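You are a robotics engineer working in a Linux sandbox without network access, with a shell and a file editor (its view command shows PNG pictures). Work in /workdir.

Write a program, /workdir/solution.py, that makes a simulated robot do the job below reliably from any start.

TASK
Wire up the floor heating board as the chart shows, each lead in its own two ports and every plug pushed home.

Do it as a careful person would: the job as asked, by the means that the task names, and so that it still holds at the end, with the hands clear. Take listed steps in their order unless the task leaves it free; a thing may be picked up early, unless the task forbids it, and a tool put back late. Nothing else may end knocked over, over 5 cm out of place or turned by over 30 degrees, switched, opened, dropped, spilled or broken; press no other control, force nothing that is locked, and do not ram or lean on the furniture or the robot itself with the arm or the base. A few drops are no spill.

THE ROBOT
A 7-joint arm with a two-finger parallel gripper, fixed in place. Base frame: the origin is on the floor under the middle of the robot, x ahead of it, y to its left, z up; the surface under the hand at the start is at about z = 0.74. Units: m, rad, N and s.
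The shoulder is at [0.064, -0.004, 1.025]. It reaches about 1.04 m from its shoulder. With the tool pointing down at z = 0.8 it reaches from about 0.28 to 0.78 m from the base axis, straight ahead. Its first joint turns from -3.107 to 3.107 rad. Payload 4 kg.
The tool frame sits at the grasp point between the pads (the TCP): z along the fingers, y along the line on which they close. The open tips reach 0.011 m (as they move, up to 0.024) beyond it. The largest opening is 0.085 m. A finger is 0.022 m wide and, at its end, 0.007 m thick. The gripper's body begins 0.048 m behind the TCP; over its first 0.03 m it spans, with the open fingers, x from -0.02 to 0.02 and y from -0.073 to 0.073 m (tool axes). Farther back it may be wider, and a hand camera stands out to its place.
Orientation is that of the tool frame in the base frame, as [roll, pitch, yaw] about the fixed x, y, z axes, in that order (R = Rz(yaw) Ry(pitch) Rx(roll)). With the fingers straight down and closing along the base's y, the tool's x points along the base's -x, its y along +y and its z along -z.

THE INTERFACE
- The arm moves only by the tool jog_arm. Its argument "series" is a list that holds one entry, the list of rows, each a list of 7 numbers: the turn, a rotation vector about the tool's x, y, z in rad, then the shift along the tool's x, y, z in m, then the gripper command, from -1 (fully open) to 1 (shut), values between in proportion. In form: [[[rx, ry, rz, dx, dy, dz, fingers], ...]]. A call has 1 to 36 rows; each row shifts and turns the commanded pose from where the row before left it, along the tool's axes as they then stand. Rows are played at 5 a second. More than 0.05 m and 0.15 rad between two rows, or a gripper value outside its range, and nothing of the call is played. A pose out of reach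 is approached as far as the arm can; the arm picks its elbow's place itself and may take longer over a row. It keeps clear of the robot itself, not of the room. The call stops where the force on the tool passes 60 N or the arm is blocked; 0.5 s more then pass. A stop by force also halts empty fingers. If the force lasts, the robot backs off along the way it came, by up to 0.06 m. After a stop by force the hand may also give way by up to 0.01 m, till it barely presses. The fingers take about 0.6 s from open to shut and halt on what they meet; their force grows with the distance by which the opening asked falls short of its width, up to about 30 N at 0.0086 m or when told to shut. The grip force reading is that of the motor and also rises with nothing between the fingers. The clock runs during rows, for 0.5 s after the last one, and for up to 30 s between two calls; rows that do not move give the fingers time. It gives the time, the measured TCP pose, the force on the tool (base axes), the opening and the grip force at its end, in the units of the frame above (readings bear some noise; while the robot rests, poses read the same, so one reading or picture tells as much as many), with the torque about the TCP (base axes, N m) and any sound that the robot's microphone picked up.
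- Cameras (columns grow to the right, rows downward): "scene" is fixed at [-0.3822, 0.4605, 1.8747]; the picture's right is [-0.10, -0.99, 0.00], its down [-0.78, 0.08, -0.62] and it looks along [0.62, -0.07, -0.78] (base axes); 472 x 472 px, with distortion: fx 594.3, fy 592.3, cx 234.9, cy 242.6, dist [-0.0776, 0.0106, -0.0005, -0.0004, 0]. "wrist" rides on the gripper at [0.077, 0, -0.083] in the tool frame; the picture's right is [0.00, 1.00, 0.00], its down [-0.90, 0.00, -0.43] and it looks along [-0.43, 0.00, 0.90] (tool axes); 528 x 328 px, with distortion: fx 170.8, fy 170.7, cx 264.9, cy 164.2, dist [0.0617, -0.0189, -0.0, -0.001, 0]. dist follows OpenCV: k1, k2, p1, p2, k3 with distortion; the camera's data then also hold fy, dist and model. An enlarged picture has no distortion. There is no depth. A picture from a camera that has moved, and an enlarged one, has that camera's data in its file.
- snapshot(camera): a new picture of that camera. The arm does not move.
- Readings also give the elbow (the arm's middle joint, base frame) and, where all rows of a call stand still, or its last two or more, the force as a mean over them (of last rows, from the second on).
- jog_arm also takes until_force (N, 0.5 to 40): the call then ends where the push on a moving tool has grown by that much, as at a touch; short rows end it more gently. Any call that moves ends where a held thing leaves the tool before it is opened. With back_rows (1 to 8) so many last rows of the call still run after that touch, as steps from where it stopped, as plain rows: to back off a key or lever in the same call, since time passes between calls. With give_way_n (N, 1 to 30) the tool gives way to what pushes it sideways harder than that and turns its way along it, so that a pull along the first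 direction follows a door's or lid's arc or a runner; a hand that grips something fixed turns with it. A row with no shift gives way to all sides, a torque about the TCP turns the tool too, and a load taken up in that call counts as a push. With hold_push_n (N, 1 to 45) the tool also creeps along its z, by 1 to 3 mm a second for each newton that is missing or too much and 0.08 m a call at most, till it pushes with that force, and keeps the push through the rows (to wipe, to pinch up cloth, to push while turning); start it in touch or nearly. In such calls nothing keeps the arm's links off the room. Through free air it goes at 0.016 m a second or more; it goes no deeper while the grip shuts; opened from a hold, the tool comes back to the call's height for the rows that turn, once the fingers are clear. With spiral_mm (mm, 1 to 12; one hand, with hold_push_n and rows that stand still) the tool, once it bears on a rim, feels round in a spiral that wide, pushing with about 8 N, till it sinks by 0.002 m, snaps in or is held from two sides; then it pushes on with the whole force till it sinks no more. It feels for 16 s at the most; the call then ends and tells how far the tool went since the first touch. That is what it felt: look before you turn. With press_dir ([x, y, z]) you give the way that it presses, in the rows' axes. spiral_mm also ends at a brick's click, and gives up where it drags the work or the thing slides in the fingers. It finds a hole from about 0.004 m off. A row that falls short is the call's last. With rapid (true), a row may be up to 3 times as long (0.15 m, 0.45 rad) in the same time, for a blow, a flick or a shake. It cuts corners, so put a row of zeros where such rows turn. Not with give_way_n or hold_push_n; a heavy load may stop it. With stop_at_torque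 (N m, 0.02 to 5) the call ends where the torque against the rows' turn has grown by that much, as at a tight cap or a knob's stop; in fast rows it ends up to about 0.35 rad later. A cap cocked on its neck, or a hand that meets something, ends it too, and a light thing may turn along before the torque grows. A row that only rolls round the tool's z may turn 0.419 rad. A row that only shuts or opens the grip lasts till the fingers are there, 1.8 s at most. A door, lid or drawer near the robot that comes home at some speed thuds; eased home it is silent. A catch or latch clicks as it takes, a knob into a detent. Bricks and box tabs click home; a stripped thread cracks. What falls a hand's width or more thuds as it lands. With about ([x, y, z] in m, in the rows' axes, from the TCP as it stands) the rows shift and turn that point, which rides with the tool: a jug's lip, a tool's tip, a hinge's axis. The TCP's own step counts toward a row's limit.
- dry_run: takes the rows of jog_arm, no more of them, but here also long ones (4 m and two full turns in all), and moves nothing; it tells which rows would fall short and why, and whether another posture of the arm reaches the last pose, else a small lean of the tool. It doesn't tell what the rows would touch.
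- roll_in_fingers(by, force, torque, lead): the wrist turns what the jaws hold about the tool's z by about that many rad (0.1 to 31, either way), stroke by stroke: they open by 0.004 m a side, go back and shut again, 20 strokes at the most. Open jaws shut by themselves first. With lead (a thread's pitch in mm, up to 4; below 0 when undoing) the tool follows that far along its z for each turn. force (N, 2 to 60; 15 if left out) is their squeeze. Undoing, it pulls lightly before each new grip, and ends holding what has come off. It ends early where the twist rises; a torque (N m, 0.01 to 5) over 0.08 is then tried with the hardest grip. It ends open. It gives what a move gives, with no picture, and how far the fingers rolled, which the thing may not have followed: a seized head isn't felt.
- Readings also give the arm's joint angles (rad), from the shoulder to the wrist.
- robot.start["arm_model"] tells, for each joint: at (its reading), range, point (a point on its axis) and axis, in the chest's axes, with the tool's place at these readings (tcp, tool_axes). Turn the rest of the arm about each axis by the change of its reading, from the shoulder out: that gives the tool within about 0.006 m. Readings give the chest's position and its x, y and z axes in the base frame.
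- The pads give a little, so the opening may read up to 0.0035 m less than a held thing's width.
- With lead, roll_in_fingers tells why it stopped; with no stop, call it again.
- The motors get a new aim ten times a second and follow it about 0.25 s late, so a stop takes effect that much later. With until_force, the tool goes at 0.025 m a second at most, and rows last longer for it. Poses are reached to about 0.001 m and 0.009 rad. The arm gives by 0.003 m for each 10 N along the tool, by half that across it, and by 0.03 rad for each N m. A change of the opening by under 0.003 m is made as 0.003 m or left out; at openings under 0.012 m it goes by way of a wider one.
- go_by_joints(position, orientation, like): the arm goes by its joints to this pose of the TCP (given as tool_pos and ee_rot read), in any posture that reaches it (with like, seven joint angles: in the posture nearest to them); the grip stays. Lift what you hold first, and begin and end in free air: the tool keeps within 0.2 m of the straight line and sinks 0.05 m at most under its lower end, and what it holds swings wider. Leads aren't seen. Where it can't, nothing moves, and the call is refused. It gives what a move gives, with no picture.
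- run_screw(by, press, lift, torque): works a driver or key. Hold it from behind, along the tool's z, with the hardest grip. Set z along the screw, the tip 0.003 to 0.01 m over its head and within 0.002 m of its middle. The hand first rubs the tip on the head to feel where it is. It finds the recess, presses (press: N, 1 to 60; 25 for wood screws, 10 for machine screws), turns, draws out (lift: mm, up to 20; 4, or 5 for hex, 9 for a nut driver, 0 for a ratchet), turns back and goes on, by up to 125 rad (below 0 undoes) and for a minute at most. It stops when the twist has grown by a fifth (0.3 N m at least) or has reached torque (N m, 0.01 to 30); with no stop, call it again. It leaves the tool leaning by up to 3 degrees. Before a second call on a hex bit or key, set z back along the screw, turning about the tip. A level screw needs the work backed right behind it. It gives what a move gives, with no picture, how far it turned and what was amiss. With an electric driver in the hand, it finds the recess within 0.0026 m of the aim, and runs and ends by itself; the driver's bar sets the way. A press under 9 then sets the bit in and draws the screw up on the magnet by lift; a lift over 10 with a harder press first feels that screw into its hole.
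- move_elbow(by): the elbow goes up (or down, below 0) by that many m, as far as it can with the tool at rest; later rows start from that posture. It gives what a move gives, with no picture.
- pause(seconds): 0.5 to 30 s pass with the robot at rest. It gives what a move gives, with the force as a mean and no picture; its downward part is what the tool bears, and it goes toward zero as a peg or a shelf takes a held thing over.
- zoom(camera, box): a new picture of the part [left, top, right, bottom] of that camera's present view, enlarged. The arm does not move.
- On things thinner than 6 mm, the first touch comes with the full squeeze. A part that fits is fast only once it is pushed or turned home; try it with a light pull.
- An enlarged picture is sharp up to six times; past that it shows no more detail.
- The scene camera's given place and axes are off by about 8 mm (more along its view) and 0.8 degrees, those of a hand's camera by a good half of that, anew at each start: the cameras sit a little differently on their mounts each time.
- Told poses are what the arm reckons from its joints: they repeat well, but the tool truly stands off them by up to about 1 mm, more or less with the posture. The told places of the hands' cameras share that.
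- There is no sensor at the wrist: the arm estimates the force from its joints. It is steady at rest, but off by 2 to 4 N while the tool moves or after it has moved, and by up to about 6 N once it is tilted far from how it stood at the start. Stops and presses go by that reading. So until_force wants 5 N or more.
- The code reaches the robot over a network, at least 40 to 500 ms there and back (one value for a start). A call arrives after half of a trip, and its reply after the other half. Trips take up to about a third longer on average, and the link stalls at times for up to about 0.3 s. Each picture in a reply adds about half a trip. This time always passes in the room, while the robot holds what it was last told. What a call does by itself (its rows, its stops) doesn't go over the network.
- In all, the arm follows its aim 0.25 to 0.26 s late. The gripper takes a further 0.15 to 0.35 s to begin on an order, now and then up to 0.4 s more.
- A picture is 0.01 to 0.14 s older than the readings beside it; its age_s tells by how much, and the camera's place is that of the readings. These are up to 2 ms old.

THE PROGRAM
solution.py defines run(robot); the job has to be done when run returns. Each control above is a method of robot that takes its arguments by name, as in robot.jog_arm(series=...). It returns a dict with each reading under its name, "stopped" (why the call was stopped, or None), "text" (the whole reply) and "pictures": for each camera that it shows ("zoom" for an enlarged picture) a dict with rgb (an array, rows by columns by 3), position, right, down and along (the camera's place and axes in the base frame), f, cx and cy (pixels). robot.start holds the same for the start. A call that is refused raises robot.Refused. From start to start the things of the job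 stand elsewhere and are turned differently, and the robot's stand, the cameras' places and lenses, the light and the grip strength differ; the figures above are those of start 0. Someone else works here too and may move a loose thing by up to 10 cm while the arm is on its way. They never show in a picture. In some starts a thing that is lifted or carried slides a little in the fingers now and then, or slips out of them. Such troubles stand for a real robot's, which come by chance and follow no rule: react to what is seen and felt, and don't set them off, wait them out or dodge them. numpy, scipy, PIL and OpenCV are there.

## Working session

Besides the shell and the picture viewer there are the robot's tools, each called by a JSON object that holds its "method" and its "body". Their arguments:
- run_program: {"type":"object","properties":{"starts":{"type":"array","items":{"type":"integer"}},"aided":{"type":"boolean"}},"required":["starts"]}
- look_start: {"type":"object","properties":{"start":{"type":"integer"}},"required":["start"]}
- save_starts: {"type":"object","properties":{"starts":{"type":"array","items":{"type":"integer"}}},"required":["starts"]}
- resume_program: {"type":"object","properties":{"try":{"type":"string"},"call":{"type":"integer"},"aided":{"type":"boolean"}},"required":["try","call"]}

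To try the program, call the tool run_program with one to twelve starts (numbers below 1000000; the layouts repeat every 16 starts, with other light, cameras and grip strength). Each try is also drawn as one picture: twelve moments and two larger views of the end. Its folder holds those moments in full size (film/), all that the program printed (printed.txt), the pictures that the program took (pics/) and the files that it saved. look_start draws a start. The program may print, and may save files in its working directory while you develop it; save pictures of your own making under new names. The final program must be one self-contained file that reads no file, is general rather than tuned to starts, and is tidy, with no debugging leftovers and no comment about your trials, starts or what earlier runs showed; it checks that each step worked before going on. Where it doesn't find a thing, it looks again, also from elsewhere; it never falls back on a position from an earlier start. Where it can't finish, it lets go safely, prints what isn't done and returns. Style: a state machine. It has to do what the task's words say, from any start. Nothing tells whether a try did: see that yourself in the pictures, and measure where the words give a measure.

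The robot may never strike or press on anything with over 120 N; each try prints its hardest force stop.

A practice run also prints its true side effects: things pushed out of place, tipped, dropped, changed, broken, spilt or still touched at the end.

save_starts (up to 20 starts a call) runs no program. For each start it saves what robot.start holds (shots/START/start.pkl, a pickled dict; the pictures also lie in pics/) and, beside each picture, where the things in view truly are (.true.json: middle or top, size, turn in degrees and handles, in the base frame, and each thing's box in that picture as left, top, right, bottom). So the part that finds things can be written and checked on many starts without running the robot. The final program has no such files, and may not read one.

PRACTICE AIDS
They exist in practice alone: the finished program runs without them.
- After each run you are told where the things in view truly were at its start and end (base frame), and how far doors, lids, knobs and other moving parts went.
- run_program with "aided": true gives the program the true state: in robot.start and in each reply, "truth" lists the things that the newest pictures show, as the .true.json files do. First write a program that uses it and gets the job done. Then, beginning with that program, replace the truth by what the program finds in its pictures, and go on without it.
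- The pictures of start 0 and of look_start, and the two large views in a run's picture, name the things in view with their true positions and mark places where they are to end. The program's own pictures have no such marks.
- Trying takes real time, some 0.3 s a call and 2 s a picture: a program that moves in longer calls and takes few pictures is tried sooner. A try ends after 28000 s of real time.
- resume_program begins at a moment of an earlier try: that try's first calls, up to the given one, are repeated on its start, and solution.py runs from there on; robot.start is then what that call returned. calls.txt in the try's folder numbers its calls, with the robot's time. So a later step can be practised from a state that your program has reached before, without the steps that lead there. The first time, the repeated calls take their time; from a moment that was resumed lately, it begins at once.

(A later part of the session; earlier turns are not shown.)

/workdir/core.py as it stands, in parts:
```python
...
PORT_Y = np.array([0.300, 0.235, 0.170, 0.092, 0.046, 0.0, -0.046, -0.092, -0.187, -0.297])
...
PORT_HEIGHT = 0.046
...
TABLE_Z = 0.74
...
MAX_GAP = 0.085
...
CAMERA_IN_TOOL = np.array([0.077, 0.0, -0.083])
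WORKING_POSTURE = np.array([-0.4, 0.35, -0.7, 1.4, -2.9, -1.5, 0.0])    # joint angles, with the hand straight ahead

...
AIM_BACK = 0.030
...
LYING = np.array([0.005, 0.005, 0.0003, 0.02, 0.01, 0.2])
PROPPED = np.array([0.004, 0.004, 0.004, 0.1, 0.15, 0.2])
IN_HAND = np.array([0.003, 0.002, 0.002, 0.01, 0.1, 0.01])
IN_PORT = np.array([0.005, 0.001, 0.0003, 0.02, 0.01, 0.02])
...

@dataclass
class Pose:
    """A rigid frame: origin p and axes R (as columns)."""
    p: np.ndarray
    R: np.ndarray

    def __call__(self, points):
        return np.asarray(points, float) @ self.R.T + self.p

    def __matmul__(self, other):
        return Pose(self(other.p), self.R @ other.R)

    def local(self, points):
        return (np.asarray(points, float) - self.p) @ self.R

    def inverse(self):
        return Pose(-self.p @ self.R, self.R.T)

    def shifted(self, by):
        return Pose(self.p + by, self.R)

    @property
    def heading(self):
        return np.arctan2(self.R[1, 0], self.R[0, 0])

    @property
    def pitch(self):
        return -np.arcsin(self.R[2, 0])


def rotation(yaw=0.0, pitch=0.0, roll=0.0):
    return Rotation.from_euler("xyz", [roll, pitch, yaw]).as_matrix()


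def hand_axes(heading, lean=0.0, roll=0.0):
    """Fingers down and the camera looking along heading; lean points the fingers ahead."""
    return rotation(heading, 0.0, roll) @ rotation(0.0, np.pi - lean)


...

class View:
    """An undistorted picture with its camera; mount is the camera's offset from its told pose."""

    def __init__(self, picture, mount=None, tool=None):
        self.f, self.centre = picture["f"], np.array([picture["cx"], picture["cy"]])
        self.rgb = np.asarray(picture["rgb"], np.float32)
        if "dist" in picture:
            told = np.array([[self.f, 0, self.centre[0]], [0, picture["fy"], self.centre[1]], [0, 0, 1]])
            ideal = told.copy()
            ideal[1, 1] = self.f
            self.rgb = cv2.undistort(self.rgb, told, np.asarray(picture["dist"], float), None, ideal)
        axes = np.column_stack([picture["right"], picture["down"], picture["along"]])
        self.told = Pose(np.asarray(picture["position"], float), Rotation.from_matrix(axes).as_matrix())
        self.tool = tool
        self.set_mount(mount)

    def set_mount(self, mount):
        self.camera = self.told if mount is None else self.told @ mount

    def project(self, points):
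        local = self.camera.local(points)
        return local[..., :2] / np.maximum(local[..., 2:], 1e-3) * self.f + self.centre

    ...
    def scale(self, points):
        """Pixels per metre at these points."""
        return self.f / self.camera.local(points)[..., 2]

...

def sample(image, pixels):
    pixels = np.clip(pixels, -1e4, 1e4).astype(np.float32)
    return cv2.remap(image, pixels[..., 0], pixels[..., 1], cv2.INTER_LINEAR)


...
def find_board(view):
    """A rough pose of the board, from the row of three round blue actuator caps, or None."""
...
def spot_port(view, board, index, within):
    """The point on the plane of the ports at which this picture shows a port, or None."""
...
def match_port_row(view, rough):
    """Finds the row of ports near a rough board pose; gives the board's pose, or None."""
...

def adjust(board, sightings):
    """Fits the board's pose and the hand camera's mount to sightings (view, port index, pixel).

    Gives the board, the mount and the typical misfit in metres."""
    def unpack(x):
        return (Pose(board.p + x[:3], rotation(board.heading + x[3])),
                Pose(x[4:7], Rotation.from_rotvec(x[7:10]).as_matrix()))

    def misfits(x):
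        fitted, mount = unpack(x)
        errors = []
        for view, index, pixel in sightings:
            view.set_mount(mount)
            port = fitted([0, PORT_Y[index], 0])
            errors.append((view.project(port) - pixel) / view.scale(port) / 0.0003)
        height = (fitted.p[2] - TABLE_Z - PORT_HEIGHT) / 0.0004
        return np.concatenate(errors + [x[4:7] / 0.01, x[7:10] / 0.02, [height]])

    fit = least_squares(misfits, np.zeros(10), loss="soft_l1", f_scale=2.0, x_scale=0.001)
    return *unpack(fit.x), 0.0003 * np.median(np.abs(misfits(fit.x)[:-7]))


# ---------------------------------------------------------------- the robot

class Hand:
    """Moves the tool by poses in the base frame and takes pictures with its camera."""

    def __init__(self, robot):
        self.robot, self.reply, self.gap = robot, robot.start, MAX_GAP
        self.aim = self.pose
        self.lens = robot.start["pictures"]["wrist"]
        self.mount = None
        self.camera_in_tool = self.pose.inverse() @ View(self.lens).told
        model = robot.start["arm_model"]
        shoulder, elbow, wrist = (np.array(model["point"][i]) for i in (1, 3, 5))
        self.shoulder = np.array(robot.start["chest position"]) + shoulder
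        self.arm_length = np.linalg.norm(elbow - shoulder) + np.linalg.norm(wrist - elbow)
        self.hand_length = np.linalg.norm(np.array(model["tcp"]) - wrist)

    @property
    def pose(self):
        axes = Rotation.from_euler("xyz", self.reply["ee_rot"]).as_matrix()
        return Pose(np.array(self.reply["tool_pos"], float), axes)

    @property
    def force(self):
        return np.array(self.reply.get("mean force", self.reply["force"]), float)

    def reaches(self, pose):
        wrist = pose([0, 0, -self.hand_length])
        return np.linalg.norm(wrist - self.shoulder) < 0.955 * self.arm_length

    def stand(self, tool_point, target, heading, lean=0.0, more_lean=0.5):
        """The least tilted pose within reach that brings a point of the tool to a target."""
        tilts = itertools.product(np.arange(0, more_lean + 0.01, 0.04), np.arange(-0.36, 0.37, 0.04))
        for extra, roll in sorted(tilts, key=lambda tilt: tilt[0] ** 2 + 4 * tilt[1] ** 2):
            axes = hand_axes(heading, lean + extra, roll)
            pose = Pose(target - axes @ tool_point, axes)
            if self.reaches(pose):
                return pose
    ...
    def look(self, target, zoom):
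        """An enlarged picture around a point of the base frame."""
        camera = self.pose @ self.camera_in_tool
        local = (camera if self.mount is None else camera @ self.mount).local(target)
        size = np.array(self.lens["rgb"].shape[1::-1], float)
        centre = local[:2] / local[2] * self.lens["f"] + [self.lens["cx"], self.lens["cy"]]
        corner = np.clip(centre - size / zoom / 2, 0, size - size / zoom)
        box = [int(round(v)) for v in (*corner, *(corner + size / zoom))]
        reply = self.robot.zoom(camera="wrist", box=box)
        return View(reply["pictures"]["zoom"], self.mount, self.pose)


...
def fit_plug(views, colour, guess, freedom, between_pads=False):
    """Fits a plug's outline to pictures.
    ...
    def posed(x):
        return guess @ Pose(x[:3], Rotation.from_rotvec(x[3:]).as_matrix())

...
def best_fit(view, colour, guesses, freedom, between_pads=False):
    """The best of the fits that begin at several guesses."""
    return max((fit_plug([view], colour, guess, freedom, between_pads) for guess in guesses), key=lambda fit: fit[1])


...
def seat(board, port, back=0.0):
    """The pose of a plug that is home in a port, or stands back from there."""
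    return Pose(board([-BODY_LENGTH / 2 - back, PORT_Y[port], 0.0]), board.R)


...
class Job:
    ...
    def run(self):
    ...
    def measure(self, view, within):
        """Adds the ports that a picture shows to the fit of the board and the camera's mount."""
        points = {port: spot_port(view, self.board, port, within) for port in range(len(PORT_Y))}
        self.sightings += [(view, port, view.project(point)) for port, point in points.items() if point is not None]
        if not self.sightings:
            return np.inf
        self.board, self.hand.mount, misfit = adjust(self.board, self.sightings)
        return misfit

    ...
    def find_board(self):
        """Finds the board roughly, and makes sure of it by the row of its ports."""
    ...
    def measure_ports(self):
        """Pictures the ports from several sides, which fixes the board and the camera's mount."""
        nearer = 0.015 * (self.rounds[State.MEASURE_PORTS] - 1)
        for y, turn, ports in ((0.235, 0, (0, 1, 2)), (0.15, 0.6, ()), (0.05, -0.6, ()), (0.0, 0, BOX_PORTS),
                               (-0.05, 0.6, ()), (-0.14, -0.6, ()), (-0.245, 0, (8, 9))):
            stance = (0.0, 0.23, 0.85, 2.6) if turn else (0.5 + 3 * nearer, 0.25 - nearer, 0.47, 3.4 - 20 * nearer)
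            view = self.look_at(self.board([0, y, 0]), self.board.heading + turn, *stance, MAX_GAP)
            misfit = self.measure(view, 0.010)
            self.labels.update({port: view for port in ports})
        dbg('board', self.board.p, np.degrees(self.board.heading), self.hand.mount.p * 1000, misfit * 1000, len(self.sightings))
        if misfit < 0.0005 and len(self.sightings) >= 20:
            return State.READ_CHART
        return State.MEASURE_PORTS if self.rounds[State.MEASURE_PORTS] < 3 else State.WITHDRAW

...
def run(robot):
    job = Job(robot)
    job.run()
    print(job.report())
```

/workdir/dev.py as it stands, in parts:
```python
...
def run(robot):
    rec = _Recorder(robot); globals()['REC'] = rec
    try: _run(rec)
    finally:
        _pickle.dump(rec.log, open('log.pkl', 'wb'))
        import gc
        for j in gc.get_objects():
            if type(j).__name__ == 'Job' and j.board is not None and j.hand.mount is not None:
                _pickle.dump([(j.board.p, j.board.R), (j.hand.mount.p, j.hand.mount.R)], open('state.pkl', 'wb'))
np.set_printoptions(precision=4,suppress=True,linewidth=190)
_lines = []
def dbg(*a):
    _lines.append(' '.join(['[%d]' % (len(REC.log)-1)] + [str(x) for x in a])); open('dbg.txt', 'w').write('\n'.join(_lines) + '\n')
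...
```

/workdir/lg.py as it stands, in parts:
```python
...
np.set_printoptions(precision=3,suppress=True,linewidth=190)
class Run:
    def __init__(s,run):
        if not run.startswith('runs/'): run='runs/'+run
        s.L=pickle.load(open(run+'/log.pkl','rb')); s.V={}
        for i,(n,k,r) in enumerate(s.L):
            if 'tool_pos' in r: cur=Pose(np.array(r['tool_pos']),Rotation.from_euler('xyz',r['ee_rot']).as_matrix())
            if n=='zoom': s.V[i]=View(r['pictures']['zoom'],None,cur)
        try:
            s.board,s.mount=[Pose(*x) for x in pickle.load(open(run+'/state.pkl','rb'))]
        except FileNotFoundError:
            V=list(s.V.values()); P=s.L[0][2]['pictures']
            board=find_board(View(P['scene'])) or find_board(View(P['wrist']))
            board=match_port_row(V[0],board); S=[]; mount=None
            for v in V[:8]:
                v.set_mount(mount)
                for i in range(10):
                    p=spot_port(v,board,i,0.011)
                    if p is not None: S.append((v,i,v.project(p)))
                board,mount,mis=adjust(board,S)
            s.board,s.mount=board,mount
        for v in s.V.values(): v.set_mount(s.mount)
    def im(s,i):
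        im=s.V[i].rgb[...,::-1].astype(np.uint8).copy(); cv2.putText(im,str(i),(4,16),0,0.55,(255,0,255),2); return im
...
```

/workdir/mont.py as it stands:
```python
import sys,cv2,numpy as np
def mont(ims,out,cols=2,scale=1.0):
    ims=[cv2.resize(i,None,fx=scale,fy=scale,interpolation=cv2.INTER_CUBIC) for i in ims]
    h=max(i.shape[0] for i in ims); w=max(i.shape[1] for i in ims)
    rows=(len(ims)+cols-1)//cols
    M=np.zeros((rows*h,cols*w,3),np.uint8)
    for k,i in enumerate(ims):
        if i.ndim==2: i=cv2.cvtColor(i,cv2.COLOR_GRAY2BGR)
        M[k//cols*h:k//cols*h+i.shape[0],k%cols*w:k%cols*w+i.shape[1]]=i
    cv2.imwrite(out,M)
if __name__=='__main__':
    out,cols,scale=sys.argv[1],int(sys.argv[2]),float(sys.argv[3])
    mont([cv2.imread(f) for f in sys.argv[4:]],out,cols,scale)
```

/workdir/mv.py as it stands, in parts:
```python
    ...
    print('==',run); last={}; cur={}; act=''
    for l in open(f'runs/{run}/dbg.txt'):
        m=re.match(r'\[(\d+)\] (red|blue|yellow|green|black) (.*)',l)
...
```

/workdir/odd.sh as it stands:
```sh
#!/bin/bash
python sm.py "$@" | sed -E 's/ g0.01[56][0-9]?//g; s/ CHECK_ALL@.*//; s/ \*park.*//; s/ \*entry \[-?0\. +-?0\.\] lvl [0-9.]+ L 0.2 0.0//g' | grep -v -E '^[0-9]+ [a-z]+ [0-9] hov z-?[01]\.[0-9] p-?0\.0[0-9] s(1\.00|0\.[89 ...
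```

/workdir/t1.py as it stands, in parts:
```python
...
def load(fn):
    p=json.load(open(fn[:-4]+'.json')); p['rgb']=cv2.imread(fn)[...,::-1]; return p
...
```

```bash
cd /workdir; mkdir -p bak5; cp p?.py lg.py dev.py bak5/; python - <<'E'
import re
p=open('p1.py').read()
old=p[p.index('class View:'):p.index('    def project(self, points):')]
new='''class View:
    """An undistorted picture with the pose of its camera."""

    def __init__(self, picture):
        self.f, self.centre = picture["f"], np.array([picture["cx"], picture["cy"]])
        self.rgb = np.asarray(picture["rgb"], np.float32)
        if "dist" in picture:
            told = np.array([[self.f, 0, self.centre[0]], [0, picture["fy"], self.centre[1]], [0, 0, 1]])
            ideal = told.copy()
            ideal[1, 1] = self.f
            self.rgb = cv2.undistort(self.rgb, told, np.asarray(picture["dist"], float), None, ideal)
        axes = np.column_stack([picture["right"], picture["down"], picture["along"]])
        self.camera = Pose(np.asarray(picture["position"], float), Rotation.from_matrix(axes).as_matrix())

'''
p=p.replace(old,new)
p=p.replace('''def sample(image, pixels):''','''@dataclass
class Calibration:
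    """By how much the joints' readings are off, and the hand camera's offset from its told pose."""
    offsets: np.ndarray
    mount: Pose

    def correction(self, screws):
        """What turns told poses into true ones where the joints have these screws."""
        return displacement(self.offsets @ screws)


class HandView(View):
    """A picture of the hand camera, with the poses of the camera and the tool as calibrated."""

    def __init__(self, picture, told_tool, screws, calibration):
        super().__init__(picture)
        self.told_camera, self.told_tool, self.screws = self.camera, told_tool, screws
        self.calibrate(calibration)

    def calibrate(self, calibration):
        correction = calibration.correction(self.screws)
        self.camera, self.tool = correction @ self.told_camera @ calibration.mount, correction @ self.told_tool


def sample(image, pixels):''')
p=p.replace('''def hand_axes(heading''','''def displacement(twist):
    """The frame that is shifted by the first three numbers and turned by the last three."""
    return Pose(twist[:3], Rotation.from_rotvec(twist[3:]).as_matrix())


def hand_axes(heading''')
open('p1.py','w').write(p)

p=open('p2.py').read()
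old=p[p.index('def adjust(board, sightings):'):p.index('# ---------------------------------------------------------------- the robot')]
new='''def adjust(board, sightings):
    """Fits the board's pose and the calibration to sightings (view, port index, pixel).

    Gives the board, the calibration and the typical misfit in metres."""
    def unpack(x):
        return Pose(board.p + x[:3], rotation(board.heading + x[3])), Calibration(x[4:11], displacement(x[11:]))

    def errors(fitted, calibration):
        for view in {view for view, _, _ in sightings}:
            view.calibrate(calibration)
        ports = fitted(np.outer(PORT_Y, [0, 1, 0]))
        return np.concatenate([(view.project(ports[i]) - pixel) / view.scale(ports[i]) for view, i, pixel in sightings])

    def misfits(x):
        height = board.p[2] + x[2] - TABLE_Z - PORT_HEIGHT
        return np.concatenate([errors(*unpack(x)) / 0.0003, x[4:] / CALIBRATION_SPREAD, [height / 0.0004]])

    fit = unpack(least_squares(misfits, np.zeros(17), loss="soft_l1", f_scale=2.0, x_scale=0.001).x)
    return *fit, np.median(np.abs(errors(*fit)))


'''
p=p.replace(old,new)
old=p[p.index('    def __init__(self, robot):\n        self.robot, self.reply'):p.index('    @property\n    def force(self):')]
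new='''    def __init__(self, robot):
        self.robot, self.reply, self.gap = robot, robot.start, MAX_GAP
        self.calibration = Calibration(np.zeros(7), displacement(np.zeros(6)))
        model = robot.start["arm_model"]
        self.joints = np.add(model["point"], robot.start["chest position"]), np.array(model["axis"]), model["at"]
        self.shoulder, elbow, wrist = self.joints[0][[1, 3, 5]]
        self.arm_length = np.linalg.norm(elbow - self.shoulder) + np.linalg.norm(wrist - elbow)
        self.hand_length = np.linalg.norm(np.subtract(model["tcp"], model["point"][5]))
        self.aim = self.pose
        self.lens = robot.start["pictures"]["wrist"]
        self.camera_in_tool = self.pose.inverse() @ View(self.lens).camera

    @property
    def screws(self):
        """For each joint, how its turning shifts and turns what lies beyond it (base frame)."""
        link, screws = displacement(np.zeros(6)), []
        for point, axis, at, angle in zip(*self.joints, self.reply["joint angles"]):
            screws.append([*np.cross(link(point), link.R @ axis), *link.R @ axis])
            turn = Rotation.from_rotvec(axis * (angle - at)).as_matrix()
            link = link @ Pose(point - turn @ point, turn)
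        return np.array(screws)

    @property
    def told_pose(self):
        axes = Rotation.from_euler("xyz", self.reply["ee_rot"]).as_matrix()
        return Pose(np.array(self.reply["tool_pos"], float), axes)

    @property
    def pose(self):
        return self.calibration.correction(self.screws) @ self.told_pose

'''
p=p.replace(old,new)
p=p.replace('''        camera = self.pose @ self.camera_in_tool
        local = (camera if self.mount is None else camera @ self.mount).local(target)
''','''        local = (self.pose @ self.camera_in_tool @ self.calibration.mount).local(target)
''')
p=p.replace('''View(reply["pictures"]["zoom"], self.mount, self.pose)''','''HandView(reply["pictures"]["zoom"], self.told_pose, self.screws, self.calibration)''')
open('p2.py','w').write(p)

p=open('p1.py').read()
p=p.replace('''WORKING_POSTURE = np''','''CALIBRATION_SPREAD = np.repeat([0.003, 0.01, 0.02], [7, 3, 3])   # joint offsets; shift and turn of the camera
WORKING_POSTURE = np''')
open('p1.py','w').write(p)

p=open('p4.py').read()
p=p.replace("guess @ Pose(x[:3], Rotation.from_rotvec(x[3:]).as_matrix())","guess @ displacement(x)")
open('p4.py','w').write(p)

p=open('p6.py').read()
p=p.replace("self.board, self.hand.mount, misfit = adjust","self.board, self.hand.calibration, misfit = adjust")
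p=p.replace("to the fit of the board and the camera's mount.","to the fit of the board and the calibration.")
p=p.replace("which fixes the board and the camera's mount.","which fixes the board and the calibration.")
p=p.replace("self.hand.mount.p * 1000, misfit","self.hand.calibration.mount.p * 1000, self.hand.calibration.offsets * 1000, misfit")
open('p6.py','w').write(p)

p=open('dev.py').read()
a=p.index("        import gc"); b=p.index("np.set_printoptions")
p=p[:a]+p[b:]
open('dev.py','w').write(p)

p=open('lg.py').read()
a=p.index("class Run:"); b=p.index("    def im(s,i)")
p=p[:a]+'''class Fake:
    def __init__(s,st): s.start=st
class Run:
    def __init__(s,run):
        if not run.startswith('runs/'): run='runs/'+run
        s.L=pickle.load(open(run+'/log.pkl','rb')); s.V={}; s.hand=h=Hand(Fake(s.L[0][2]))
        for i,(n,k,r) in enumerate(s.L):
            if 'tool_pos' in r: h.reply=r
            if n=='zoom': s.V[i]=HandView(r['pictures']['zoom'],h.told_pose,h.screws,h.calibration)
        s.fit()
    def fit(s):
        V=list(s.V.values()); P=s.L[0][2]['pictures']; cal=Calibration(np.zeros(7),displacement(np.zeros(6)))
        cands=[P['scene'],P['wrist']]+[p for n,k,r in s.L if n=='snapshot' for p in r['pictures'].values()]
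        board=next(b for b in (find_board(View(p)) for p in cands) if b is not None)
        V[0].calibrate(cal); board=match_port_row(V[0],board); S=[]
        for v in V[:8]:
            v.calibrate(cal)
            for i in range(10):
                p=spot_port(v,board,i,0.011)
                if p is not None: S.append((v,i,v.project(p)))
            board,cal,s.mis=adjust(board,S)
        s.board,s.cal,s.S=board,cal,S; s.hand.calibration=cal
        for v in V: v.calibrate(cal)
'''+p[b:]
open('lg.py','w').write(p)
E
./mk.sh; grep -n 'mount' core.py | cut -c1-140; grep -n -B3 -A12 'AIM' runs/022_start734/dbg.txt | sed -n 1,40p | cut -c1-170
```

```text
225:    mount: Pose
242:        self.camera, self.tool = correction @ self.told_camera @ calibration.mount, correction @ self.told_tool
483:        local = (self.pose @ self.camera_in_tool @ self.calibration.mount).local(target)
1314:        dbg('board', self.board.p, np.degrees(self.board.heading), self.hand.calibration.mount.p * 1000, self.hand.calibration.offsets 
69-[86] gap 0.016 [ 0.5572  0.4292 -0.218 ]
70-[86] -- CARRY black 6 t 160.4
71-[88] gap 0.016 F [-0.56  0.12  0.24] [-0.1508  0.6699 -0.937 ] [0.117, 0.855, -0.852, 1.815, -2.138, -0.717, -0.707]
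72:[88] -- AIM black 6 t 168.3
73-[89] in hand [-0.2737  1.0506  0.7497] [-0.0005 -0.0309 -0.003 ] 1.0 hole [-0.      0.4008 -0.8128]
74-[89] -- PUSH black 6 t 168.3
75-[91] push 2 6.4 8.4 [ 0.42   -1.0652]
76-[92] push -1 5.4 11.8 [ 0.4201 -0.9861]
77-[93] push -4 4.8 16.9 [ 0.2785 -0.9206]
78-[94] push -7 3.8 22.1 [ 0.235  -0.7365]
79-[95]       [call 95 jog_arm t=176.6] None ['heard: snap']
80-[95] push -10 -0.5 20.0 [ 0.3067 -0.9365]
81-[95] -- RELEASE black 6 t 176.6
82-[98] -- CHECK_PLUG black 6 t 179.8
83-[101] seated [ 0.9933  0.3816 -0.3218] 0.9415204678362573
84-[101] -- SURVEY black 6 t 182.7
--
97-[112] gap 0.016 [ 0.6069 -0.0347 -0.3315]
98-[112] -- CARRY black 9 t 202.1
99-[114] gap 0.016 F [-1.93  0.45  1.6 ] [ 0.0677  0.1559 -0.3765] [-0.311, 1.042, -0.949, 1.457, -2.238, -0.911, -0.028]
100:[114] -- AIM black 9 t 215.8
101-[115] in hand [-0.8221  1.0286  0.8806] [-0.     -0.0277 -0.0007] 1.0 hole [ 0.      0.9276 -0.1952]
102-[115] -- PUSH black 9 t 215.8
103-[117] push 2 5.8 8.2 [ 0.8044 -0.2461]
104-[118] push -1 4.9 11.9 [ 0.9858 -0.1639]
105-[119] push -4 4.1 16.1 [ 0.8956 -0.0047]
106-[120] push -7 3.1 21.2 [ 1.0063 -0.122 ]
107-[121]       [call 121 jog_arm t=224.3] None ['heard: snap']
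108-[121] push -10 -0.9 19.1 [ 0.859  -0.1035]
109-[121] -- RELEASE black 9 t 224.3
110-[124] -- CHECK_PLUG black 9 t 227.5
111-[127] seated [ 1.5218  0.9243 -0.0973] 0.9823529411764705
112-[127] -- SURVEY black 9 t 230.4
--
139-[154] gap 0.016 [0.0031 0.6098 0.0235]
140-[154] -- CARRY red 0 t 277.4
141-[156] gap 0.016 F [-1.02 -0.87  0.65] [0.08   0.5827 0.4655] [0.942, 0.927, -0.749, 1.529, -2.19, -0.901, -1.258]
142:[156] -- AIM red 0 t 287.2
143-[157] in hand [-0.6532  0.9687  0.5838] [-0.     -0.0207 -0.0015] 1.0 hole [ 0.     -0.3158 -0.8756]
144-[157] -- PUSH red 0 t 287.2
```

```bash
cd /workdir; cat > t17.py <<'E'
from lg import *
import re,os
def steps(run):
    out=[];st=None
    for l in open(f'runs/{run}/dbg.txt'):
        m=re.match(r'\[(\d+)\] -- (\w+) (\w+) (\w+)',l)
        if m: st=(m[2],m[3],None if m[4]=='None' else int(m[4])); continue
        m=re.match(r'\[(\d+)\] (in hand|seated|hover|plug) (.*)',l)
        if m and st: out.append((int(m[1]),m[2],st,m[3]))
    return out
ALL={}
for run in sys.argv[1:]:
    R=None
    for sig in (1e-6,0.003):
        core.CALIBRATION_SPREAD=np.repeat([sig,0.01,0.02],[7,3,3])
        if R is None: R=Run(run)
        else: R.fit()
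        b=R.board; H=[];I=[];S=[];Z=[]
        for n,kind,(state,colour,port),rest in steps(run):
            if n not in R.V: continue
            v=R.V[n]
            if kind=='in hand':
                h=spot_port(v,b,port,0.007)
                if h is not None: H.append((b.local(h)-[0,PORT_Y[port],0])[1:])
                p,s=best_fit(v,colour,[seat(b,port,AIM_BACK+d) for d in (0,0.004)],IN_HAND,True)
                if s>0.8: I.append(v.tool.local(p.p)[1])
            if kind=='seated' and state=='CHECK_PLUG':
                p,s=best_fit(v,colour,[seat(b,port)],IN_PORT)
                if s>0.8: S.append(seat(b,port).local(p.p)[:2])
            if kind=='plug':
                x=[float(t) for t in re.findall(r'-?\d+\.?\d*(?:e-?\d+)?',rest)]
                top=v; g=Pose(np.array([x[0],x[1],b.p[2]-PORT_HEIGHT+0.008]),rotation(np.radians(x[3]+90)))
                g,_=fit_plug([top],colour,g,LYING); g,_=fit_plug([top],colour,g,LYING)
            if kind=='hover':
                p,s=fit_plug([top,v],colour,g,PROPPED); Z.append((p.p[2]-g.p[2],s/1000))
        H,I,S,Z=(np.array(a)*1000 for a in (H,I,S,Z))
        f=lambda a:'%s±%s'%(np.median(a,0).round(2),a.std(0).round(2))
        print(run,sig,'mis %.2f'%(R.mis*1000),'hole',f(H),'ih',f(I),'seat',f(S),'hov',f(Z),flush=True)
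E
python t17.py 022_start606 022_start734 022_start752 022_start733 015_start80008 015_start12 015_start50003 016_start303 013_start13 013_start60005 012_start22 012_start18
```

```text
022_start606 1e-06 mis 0.24 hole [-0.03  0.12]±[0.97 0.52] ih 1.12±0.12 seat [ 1.07 -1.2 ]±[1.02 0.65] hov [0.23 0.43]±[0.83 0.29]
022_start606 0.003 mis 0.07 hole [ 0.11 -0.47]±[0.19 0.22] ih 0.84±0.12 seat [ 0.15 -0.05]±[0.36 0.17] hov [0.42 1.  ]±[0.45 0.08]
022_start734 1e-06 mis 0.25 hole [ 0.13 -0.76]±[0.38 0.22] ih 0.99±0.1 seat [0.97 0.19]±[0.44 0.3 ] hov [-0.79  1.  ]±[0.35 0.02]
022_start734 0.003 mis 0.08 hole [ 0.12 -0.56]±[0.07 0.18] ih 0.93±0.11 seat [ 0.41 -0.19]±[0.4  0.11] hov [-0.21  1.  ]±[0.29 0.16]
022_start752 1e-06 mis 0.17 hole [-0.05 -0.27]±[0.12 0.07] ih -0.62±0.19 seat [0.75 0.15]±[0.13 0.11] hov [0.12 0.99]±[0.38 0.11]
022_start752 0.003 mis 0.13 hole [ 0.12 -0.38]±[0.14 0.21] ih -0.47±0.19 seat [ 0.13 -0.03]±[0.17 0.11] hov [0.93 0.96]±[0.63 0.2 ]
022_start733 1e-06 mis 0.17 hole [-0.21 -0.25]±[0.13 0.12] ih 0.28±0.11 seat [ 0.7  -0.13]±[0.1  0.13] hov [-0.09  1.  ]±[0.4  0.05]
022_start733 0.003 mis 0.16 hole [-0.14 -0.36]±[0.13 0.17] ih 0.29±0.11 seat [ 0.28 -0.2 ]±[0.12 0.15] hov [0.37 1.  ]±[0.5 0.1]
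015_start80008 1e-06 mis 0.21 hole [ 0.14 -0.43]±[0.23 0.22] ih -0.55±0.22 seat [0.7  0.77]±[0.56 0.2 ] hov [-0.17  0.98]±[0.92 0.1 ]
015_start80008 0.003 mis 0.08 hole [ 0.07 -0.32]±[0.1  0.15] ih -0.27±0.22 seat [0.26 0.2 ]±[0.34 0.16] hov [0.22 0.99]±[0.81 0.01]
015_start12 1e-06 mis 0.13 hole [-0.15 -0.53]±[0.22 0.1 ] ih 0.45±0.25 seat [0.47 0.02]±[0.36 0.12] hov [-0.68  0.99]±[0.42 0.07]
015_start12 0.003 mis 0.07 hole [-0.07 -0.48]±[0.19 0.21] ih 0.55±0.25 seat [ 0.23 -0.25]±[0.29 0.17] hov [0.03 0.99]±[0.46 0.07]
015_start50003 1e-06 mis 0.22 hole [-0.17 -0.63]±[0.06 0.19] ih -0.59±0.11 seat [ 0.8  -0.03]±[0.19 0.24] hov [-0.78  1.  ]±[0.28 0.01]
015_start50003 0.003 mis 0.10 hole [-0.13 -0.68]±[0.06 0.24] ih -0.5±0.11 seat [ 0.45 -0.16]±[0.19 0.27] hov [-0.32  0.99]±[0.35 0.02]
016_start303 1e-06 mis 0.14 hole [-0.19 -0.06]±[0.14 0.16] ih 0.55±0.12 seat [0.59 0.07]±[0.16 0.13] hov [0.6  0.99]±[0.23 0.06]
016_start303 0.003 mis 0.06 hole [ 0.11 -0.48]±[0.11 0.19] ih 0.32±0.12 seat [0.41 0.31]±[0.33 0.13] hov [0.34 0.99]±[0.26 0.01]
013_start13 1e-06 mis 0.14 hole [-0.02 -0.1 ]±[0.12 0.2 ] ih -0.15±0.14 seat [ 0.77 -0.16]±[0.52 0.15] hov [0.35 0.99]±[0.47 0.06]
013_start13 0.003 mis 0.09 hole [ 0.13 -0.19]±[0.12 0.18] ih -0.6±0.13 seat [0.56 0.3 ]±[0.31 0.11] hov [0.4  0.99]±[0.54 0.06]
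013_start60005 1e-06 mis 0.11 hole [ 0.05 -0.37]±[0.16 0.1 ] ih -0.36±0.21 seat [ 0.62 -0.04]±[0.2  0.17] hov [-0.19  0.99]±[0.39 0.02]
013_start60005 0.003 mis 0.06 hole [ 0.16 -0.32]±[0.14 0.21] ih -0.37±0.21 seat [ 0.49 -0.24]±[0.23 0.16] hov [0.03 0.99]±[0.32 0.01]
012_start22 1e-06 mis 0.20 hole [-0.01 -0.39]±[0.23 0.16] ih -0.87±0.16 seat [0.94 0.04]±[0.16 0.09] hov [-0.65  0.99]±[0.29 0.05]
012_start22 0.003 mis 0.09 hole [ 0.12 -0.54]±[0.11 0.2 ] ih -1.08±0.16 seat [ 0.55 -0.1 ]±[0.16 0.17] hov [-0.43  1.  ]±[0.24 0.05]
012_start18 1e-06 mis 0.18 hole [ 0.22 -0.27]±[0.34 0.2 ] ih -0.11±0.17 seat [ 0.01 -0.17]±[0.44 0.28] hov [0.17 0.91]±[0.41 0.26]
012_start18 0.003 mis 0.10 hole [ 0.18 -0.25]±[0.2  0.21] ih 0.13±0.17 seat [-0.43  0.15]±[0.37 0.13] hov [1.03 0.96]±[0.53 0.13]
```

{"method": "run_program", "body": {"starts": [606,719,757,751,90001,90010]}}

```text
start 606: the program ran to its end; ended at 710 s after 355 calls; force stops 0; side effects: none; picture: runs/023_start606/film.png
truly, at the start (base frame, m): red lead middle [0.219, 0.369, 0.743]; red plug middle [0.27, 0.48, 0.748], turned -52.0 degrees; red plug middle [0.339, 0.391, 0.748], turned -52.0 degrees; blue lead middle [0.045, 0.441, 0.743]; blue plug middle [0.112, 0.544, 0.748], turned -60.0 degrees; blue plug middle [0.167, 0.446, 0.748], turned -60.0 degrees; yellow lead middle [0.431, 0.185, 0.743]; yellow plug middle [0.455, 0.304, 0.748], turned -40.0 degrees; yellow plug middle [0.543, 0.235, 0.748], turned -40.0 degrees; green lead middle [0.537, 0.04, 0.743]; green plug middle [0.498, 0.156, 0.748], turned -9.0 degrees; green plug middle [0.609, 0.139, 0.748], turned -9.0 degrees; black lead middle [0.358, 0.236, 0.744]; black plug middle [0.426, 0.339, 0.748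], turned -61.0 degrees; black plug middle [0.48, 0.241, 0.748], turned -60.0 degrees
truly, at the end (base frame, m): red lead middle [0.25, 0.442, 0.762]; red plug middle [0.244, 0.584, 0.785], turned -45.0 degrees; red plug middle [0.391, 0.437, 0.785], turned -45.0 degrees; blue lead middle [0.307, 0.388, 0.768]; blue plug middle [0.29, 0.537, 0.785], turned -44.0 degrees; blue plug middle [0.456, 0.371, 0.785], turned -45.0 degrees; yellow lead middle [0.305, 0.375, 0.762]; yellow plug middle [0.336, 0.492, 0.785], turned -45.0 degrees; yellow plug middle [0.424, 0.404, 0.785], turned -45.0 degrees; green lead middle [0.482, 0.196, 0.764]; green plug middle [0.522, 0.307, 0.785], turned -45.0 degrees; green plug middle [0.589, 0.24, 0.785], turned -46.0 degrees; black lead middle [0.507, 0.225, 0.777]; black plug middle [0.488, 0.34, 0.785], turned -48.0 degrees; black plug middle [0.666, 0.161, 0.785], turned -45.0 degrees
All ten plugs are home.

start 719: the program ran to its end; ended at 628 s after 321 calls; force stops 0; side effects: none; picture: runs/023_start719/film.png
truly, at the start (base frame, m): red lead middle [0.232, 0.245, 0.742]; red plug middle [0.279, 0.358, 0.748], turned -50.0 degrees; red plug middle [0.352, 0.272, 0.748], turned -50.0 degrees; blue lead middle [0.112, 0.372, 0.742]; blue plug middle [0.082, 0.49, 0.748], turned -13.0 degrees; blue plug middle [0.191, 0.464, 0.748], turned -13.0 degrees; yellow lead middle [0.313, 0.261, 0.744]; yellow plug middle [0.372, 0.368, 0.748], turned -56.0 degrees; yellow plug middle [0.435, 0.276, 0.748], turned -56.0 degrees; green lead middle [0.532, 0.012, 0.743]; green plug middle [0.597, 0.108, 0.748], turned -62.0 degrees; green plug middle [0.655, 0.029, 0.748], turned -62.0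 degrees; black lead middle [0.473, 0.132, 0.743]; black plug middle [0.509, 0.25, 0.748], turned -39.0 degrees; black plug middle [0.582, 0.178, 0.748], turned -41.0 degrees
truly, at the end (base frame, m): red lead middle [0.249, 0.44, 0.768]; red plug middle [0.244, 0.584, 0.785], turned -45.0 degrees; red plug middle [0.391, 0.437, 0.785], turned -45.0 degrees; blue lead middle [0.307, 0.388, 0.768]; blue plug middle [0.29, 0.538, 0.785], turned -44.0 degrees; blue plug middle [0.456, 0.372, 0.785], turned -46.0 degrees; yellow lead middle [0.305, 0.374, 0.762]; yellow plug middle [0.335, 0.491, 0.785], turned -45.0 degrees; yellow plug middle [0.424, 0.404, 0.785], turned -45.0 degrees; green lead middle [0.479, 0.198, 0.763]; green plug middle [0.521, 0.306, 0.785], turned -45.0 degrees; green plug middle [0.588, 0.239, 0.785], turned -45.0 degrees; black lead middle [0.516, 0.188, 0.762]; black plug middle [0.489, 0.339, 0.785], turned -45.0 degrees; black plug middle [0.666, 0.162, 0.785], turned -45.0 degrees; wiring chart middle [0.581, 0.651, 0.873], turned -34.0 degrees
All ten plugs are home.

start 757: the program ran to its end; ended at 573 s after 332 calls; force stops 0; side effects: none; picture: runs/023_start757/film.png
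truly, at the start (base frame, m): red lead middle [0.395, 0.179, 0.744]; red plug middle [0.454, 0.29, 0.748], turned -51.0 degrees; red plug middle [0.513, 0.194, 0.748], turned -54.0 degrees; blue lead middle [0.29, 0.233, 0.743]; blue plug middle [0.294, 0.355, 0.748], turned -29.0 degrees; blue plug middle [0.392, 0.3, 0.748], turned -31.0 degrees; yellow lead middle [0.456, 0.131, 0.743]; yellow plug middle [0.479, 0.252, 0.748], turned -39.0 degrees; yellow plug middle [0.566, 0.182, 0.748], turned -39.0 degrees; green lead middle [0.658, -0.132, 0.743]; green plug middle [0.653, -0.01, 0.748], turned -25.0 degrees; green plug middle [0.755, -0.057, 0.748], turned -25.0 degrees; black lead middle [0.539, -0.01, 0.743]; black plug middle [0.537, 0.112, 0.748], turned -27.0 degrees; black plug middle [0.637, 0.062, 0.748], turned -27.0 degrees
truly, at the end (base frame, m): red lead middle [0.355, 0.335, 0.762]; red plug middle [0.35, 0.477, 0.785], turned -44.0 degrees; red plug middle [0.497, 0.331, 0.785], turned -45.0 degrees; blue lead middle [0.413, 0.283, 0.769]; blue plug middle [0.396, 0.432, 0.785], turned -44.0 degrees; blue plug middle [0.562, 0.266, 0.785], turned -45.0 degrees; yellow lead middle [0.411, 0.268, 0.762]; yellow plug middle [0.442, 0.385, 0.785], turned -45.0 degrees; yellow plug middle [0.53, 0.298, 0.785], turned -45.0 degrees; green lead middle [0.586, 0.093, 0.763]; green plug middle [0.628, 0.201, 0.785], turned -45.0 degrees; green plug middle [0.695, 0.133, 0.785], turned -45.0 degrees; black lead middle [0.622, 0.082, 0.762]; black plug middle [0.595, 0.233, 0.785], turned -44.0 degrees; black plug middle [0.773, 0.056, 0.785], turned -45.0 degrees
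All ten plugs are home.

start 751: the program ran to its end; ended at 519 s after 326 calls; force stops 0; side effects: none; picture: runs/023_start751/film.png
truly, at the start (base frame, m): red lead middle [0.232, 0.245, 0.742]; red plug middle [0.279, 0.358, 0.748], turned -50.0 degrees; red plug middle [0.352, 0.272, 0.748], turned -50.0 degrees; blue lead middle [0.112, 0.372, 0.742]; blue plug middle [0.082, 0.49, 0.748], turned -13.0 degrees; blue plug middle [0.191, 0.464, 0.748], turned -13.0 degrees; yellow lead middle [0.313, 0.261, 0.744]; yellow plug middle [0.372, 0.368, 0.748], turned -56.0 degrees; yellow plug middle [0.435, 0.276, 0.748], turned -56.0 degrees; green lead middle [0.532, 0.012, 0.743]; green plug middle [0.597, 0.108, 0.748], turned -62.0 degrees; green plug middle [0.655, 0.029, 0.748], turned -62.0 degrees; black lead middle [0.473, 0.132, 0.743]; black plug middle [0.509, 0.25, 0.748], turned -39.0 degrees; black plug middle [0.582, 0.178, 0.748], turned -41.0 degrees
truly, at the end (base frame, m): red lead middle [0.249, 0.44, 0.768]; red plug middle [0.244, 0.584, 0.785], turned -45.0 degrees; red plug middle [0.391, 0.437, 0.785], turned -45.0 degrees; blue lead middle [0.307, 0.388, 0.768]; blue plug middle [0.29, 0.538, 0.785], turned -44.0 degrees; blue plug middle [0.456, 0.372, 0.785], turned -45.0 degrees; yellow lead middle [0.306, 0.374, 0.762]; yellow plug middle [0.336, 0.492, 0.785], turned -45.0 degrees; yellow plug middle [0.424, 0.404, 0.785], turned -45.0 degrees; green lead middle [0.48, 0.198, 0.763]; green plug middle [0.521, 0.307, 0.785], turned -45.0 degrees; green plug middle [0.589, 0.239, 0.785], turned -45.0 degrees; black lead middle [0.516, 0.188, 0.762]; black plug middle [0.489, 0.339, 0.785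], turned -45.0 degrees; black plug middle [0.667, 0.162, 0.785], turned -45.0 degrees; wiring chart middle [0.581, 0.651, 0.873], turned -34.0 degrees
All ten plugs are home.

start 90001: the program ran to its end; ended at 552 s after 329 calls; force stops 0; side effects: none; picture: runs/023_start90001/film.png
truly, at the start (base frame, m): red lead middle [0.424, 0.18, 0.741]; red plug middle [0.408, 0.301, 0.748], turned -20.0 degrees; red plug middle [0.513, 0.263, 0.748], turned -20.0 degrees; blue lead middle [0.377, 0.322, 0.743]; blue plug middle [0.355, 0.442, 0.748], turned -17.0 degrees; blue plug middle [0.462, 0.41, 0.748], turned -17.0 degrees; yellow lead middle [0.602, 0.171, 0.743]; yellow plug middle [0.642, 0.286, 0.748], turned -46.0 degrees; yellow plug middle [0.719, 0.206, 0.748], turned -46.0 degrees; green lead middle [0.657, -0.045, 0.742]; green plug middle [0.712, 0.064, 0.748], turned -54.0 degrees; green plug middle [0.778, -0.026, 0.748], turned -54.0 degrees; black lead middle [0.652, 0.11, 0.744]; black plug middle [0.682, 0.235, 0.748], turned -37.0 degrees; black plug middle [0.758, 0.152, 0.748], turned -36.0 degrees
truly, at the end (base frame, m): red lead middle [0.443, 0.398, 0.761]; red plug middle [0.421, 0.548, 0.785], turned -44.0 degrees; red plug middle [0.568, 0.401, 0.785], turned -45.0 degrees; blue lead middle [0.479, 0.364, 0.764]; blue plug middle [0.467, 0.502, 0.785], turned -45.0 degrees; blue plug middle [0.633, 0.336, 0.785], turned -45.0 degrees; yellow lead middle [0.482, 0.339, 0.763]; yellow plug middle [0.513, 0.457, 0.785], turned -45.0 degrees; yellow plug middle [0.601, 0.369, 0.785], turned -45.0 degrees; green lead middle [0.659, 0.16, 0.765]; green plug middle [0.698, 0.271, 0.785], turned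 -45.0 degrees; green plug middle [0.765, 0.204, 0.785], turned -45.0 degrees; black lead middle [0.684, 0.191, 0.779]; black plug middle [0.665, 0.304, 0.785], turned -47.0 degrees; black plug middle [0.843, 0.126, 0.785], turned -45.0 degrees
All ten plugs are home.

start 90010: the program ran to its end; ended at 598 s after 351 calls; force stops 0; side effects: none; picture: runs/023_start90010/film.png
truly, at the start (base frame, m): red lead middle [0.315, 0.251, 0.745]; red plug middle [0.344, 0.371, 0.748], turned -52.0 degrees; red plug middle [0.463, 0.245, 0.748], turned -74.0 degrees; blue lead middle [0.132, 0.476, 0.743]; blue plug middle [0.215, 0.565, 0.748], turned -70.0 degrees; blue plug middle [0.253, 0.46, 0.748], turned -70.0 degrees; yellow lead middle [0.403, 0.223, 0.744]; yellow plug middle [0.422, 0.344, 0.748], turned -38.0 degrees; yellow plug middle [0.512, 0.278, 0.748], turned -36.0 degrees; green lead middle [0.445, 0.016, 0.741]; green plug middle [0.508, 0.121, 0.748], turned -58.0 degrees; green plug middle [0.567, 0.026, 0.748], turned -58.0 degrees; black lead middle [0.386, 0.217, 0.744]; black plug middle [0.468, 0.311, 0.748], turned -66.0 degrees; black plug middle [0.507, 0.203, 0.748], turned -70.0 degrees
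truly, at the end (base frame, m): red lead middle [0.284, 0.407, 0.762]; red plug middle [0.28, 0.548, 0.785], turned -45.0 degrees; red plug middle [0.427, 0.402, 0.785], turned -46.0 degrees; blue lead middle [0.343, 0.355, 0.762]; blue plug middle [0.326, 0.502, 0.785], turned -45.0 degrees; blue plug middle [0.491, 0.336, 0.785], turned -46.0 degrees; yellow lead middle [0.341, 0.338, 0.763]; yellow plug middle [0.372, 0.457, 0.785], turned -45.0 degrees; yellow plug middle [0.459, 0.369, 0.785], turned -45.0 degrees; green lead middle [0.514, 0.163, 0.763]; green plug middle [0.557, 0.271, 0.785], turned -45.0 degrees; green plug middle [0.623, 0.203, 0.786], turned -45.0 degrees; black lead middle [0.551, 0.153, 0.762]; black plug middle [0.524, 0.303, 0.785], turned -45.0 degrees; black plug middle [0.702, 0.126, 0.785], turned -45.0 degrees; wiring chart middle [0.637, 0.571, 0.873], turned -44.0 degrees
All ten plugs are home.
```

```bash
cd /workdir; ./odd.sh 023_start606 023_start719 023_start757 023_start751 023_start90001 023_start90010 | cut -c1-240; grep -h ' board ' runs/023*/dbg.txt
```

```text
== 023_start606
47 green None hov z0.4 p-0.01 s1.00 MOVE_ASIDE@54 < stopped in row 4: force >
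221 yellow 4 hov z0.6 p-0.01 s0.92 < stopped in row 6: force > @232 ih 0.6 0.9 0.5 p0.01 s1.00 h- P3.8/22 SNAP P-0.4/21 @245 seat 0.3 s0.96
274 blue 1 *entry [19.  0.] lvl 1.5 L 0.2 0.0 hov z0.1 p-0.01 s0.97 *entry [19.  0.] lvl 1.5 L 0.2 0.0 @284 ih -3.2 0.8 0.4 p-0.01 s1.00 h 0.1 -0.3 P3.5/14 SNAP P-0.2/14 @295 seat -0.2 s0.99
== 023_start719
31 red None hov z0.6 p-0.01 s1.00 MOVE_ASIDE@38 < stopped in row 4: force >
== 023_start757
87 red 3 *entry [3. 0.] lvl 1.9 L 0.2 0.0 hov z1.1 p0.04 s1.00 *entry [4. 0.] lvl 2.9 L 0.2 0.0 @97 ih -1.0 -1.1 -0.2 p0.01 s1.00 h -0.1 -0.0 P3.8/23 SNAP P-0.6/20 @109 seat 0.5 s1.00
188 blue 5 *entry [-16.   0.] lvl 1.5 L 0.2 0.0 hov z0.8 p-0.04 s0.96 *entry [-16.   0.] lvl 2.2 L 0.2 0.0 @198 ih 9.5 -0.1 3.3 p0.09 s0.60 h -0.0 -0.3 SET_DOWN@198 *spot [-0.034 -0.   ] [-0.11  0.  ]
277 green 7 *entry [-5.  0.] lvl 1.5 L 0.2 0.0 hov z0.1 p-0.01 s1.00 *entry [-5. -0.] lvl 1.5 L 0.2 0.0 @287 ih 0.1 -1.0 0.2 p-0.05 s1.00 h -0.1 -0.1 P3.3/15 SNAP P-0.5/14 @298 seat 0.3 s0.99
== 023_start751
== 023_start90001
138 black 9 *entry [0. 0.] lvl 1.7 L 0.44 0.0 hov z0.4 p0.00 s0.98 *entry [0. 0.] lvl 2.1 L 0.44 0.0 @148 ih 0.2 0.6 0.2 p-0.01 s1.00 h- P4.3/11 SNAP P-0.4/10 @158 seat -0.0 s0.92
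211 yellow 2 hov z0.9 p0.04 s0.49 @221 ih -0.8 0.7 -0.2 p-0.04 s1.00 h -0.1 -0.2 P4.1/13 SNAP P0.3/10 @231 seat 0.5 s0.96
235 yellow 4 hov z0.2 p-0.01 s0.93 < stopped in row 6: force > < stopped in row 3: force > SET_DOWN@245 *spot [-0.054  0.   ] [-0.14 -0.02]
== 023_start90010
130 yellow 2 hov z1.9 p0.04 s0.68 @140 ih 0.2 -0.3 -0.8 p-0.03 s1.00 h 0.1 -0.4 P2.3/10 SNAP P0.1/12 @150 seat -0.2 s0.97
269 blue 1 *entry [-31.   0.] lvl 1.5 L 0.2 0.0 hov z0.9 p-0.01 s0.84 *entry [-31.  -0.] lvl 2.1 L 0.2 0.0 @279 ih -0.9 -0.4 0.1 p0.01 s1.00 h 0.2 -0.3 P3.9/22 SNAP P-0.5/18 @291 seat -0.0 s0.99
319 green 8 *entry [-13.   0.] lvl 1.5 L 0.2 0.0 hov z0.2 p-0.01 s1.00 *entry [-12.  -0.] lvl 1.5 L 0.2 0.0 @329 ih -0.5 -0.3 0.8 p-0.02 s1.00 h 0.1 -0.2 P3.4/15 SNAP P-0.2/15 @340 seat -0.7 s0.97
[24] board [0.466  0.383  0.7858] 45.03848704133401 [-2.8619  3.7654 -4.5949] [ 0.1009  2.1138  5.0374 -1.0675 -2.9698 -4.3242  0.0555] 0.04695908200644674 35
[24] board [0.4666 0.3818 0.7857] 44.89265583465699 [ 2.3965 -4.3695  4.3705] [ 0.0084  1.7554  0.9404 -0.471   0.2651 -0.605   0.069 ] 0.07231420936285668 33
[26] board [0.4672 0.3818 0.7856] 45.012230774395796 [ 2.1658 -0.0784 -5.7757] [ 0.0052  0.9365  0.6643 -1.3191  0.6912 -0.5424 -0.0053] 0.06524455024673606 35
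[24] board [0.5724 0.2749 0.7857] 45.014138387461394 [  0.4567  -0.1814 -10.2988] [-0.0169  2.1338 -0.3313 -1.7633  0.8424 -2.1847  0.0932] 0.09555882549966763 35
[24] board [0.6428 0.3477 0.7858] 45.00001547303222 [ 4.1376  2.1711 -4.1934] [-0.0743  0.8008 -3.2012 -1.0222  0.296   0.622   0.1521] 0.0663833667843792 34
[24] board [0.5011 0.3452 0.7856] 44.95016089330345 [ 3.3264  5.9104 -1.0045] [-0.028   2.7373 -0.0683 -0.8449 -1.1484 -1.6854 -0.266 ] 0.07176459982135747 35
```

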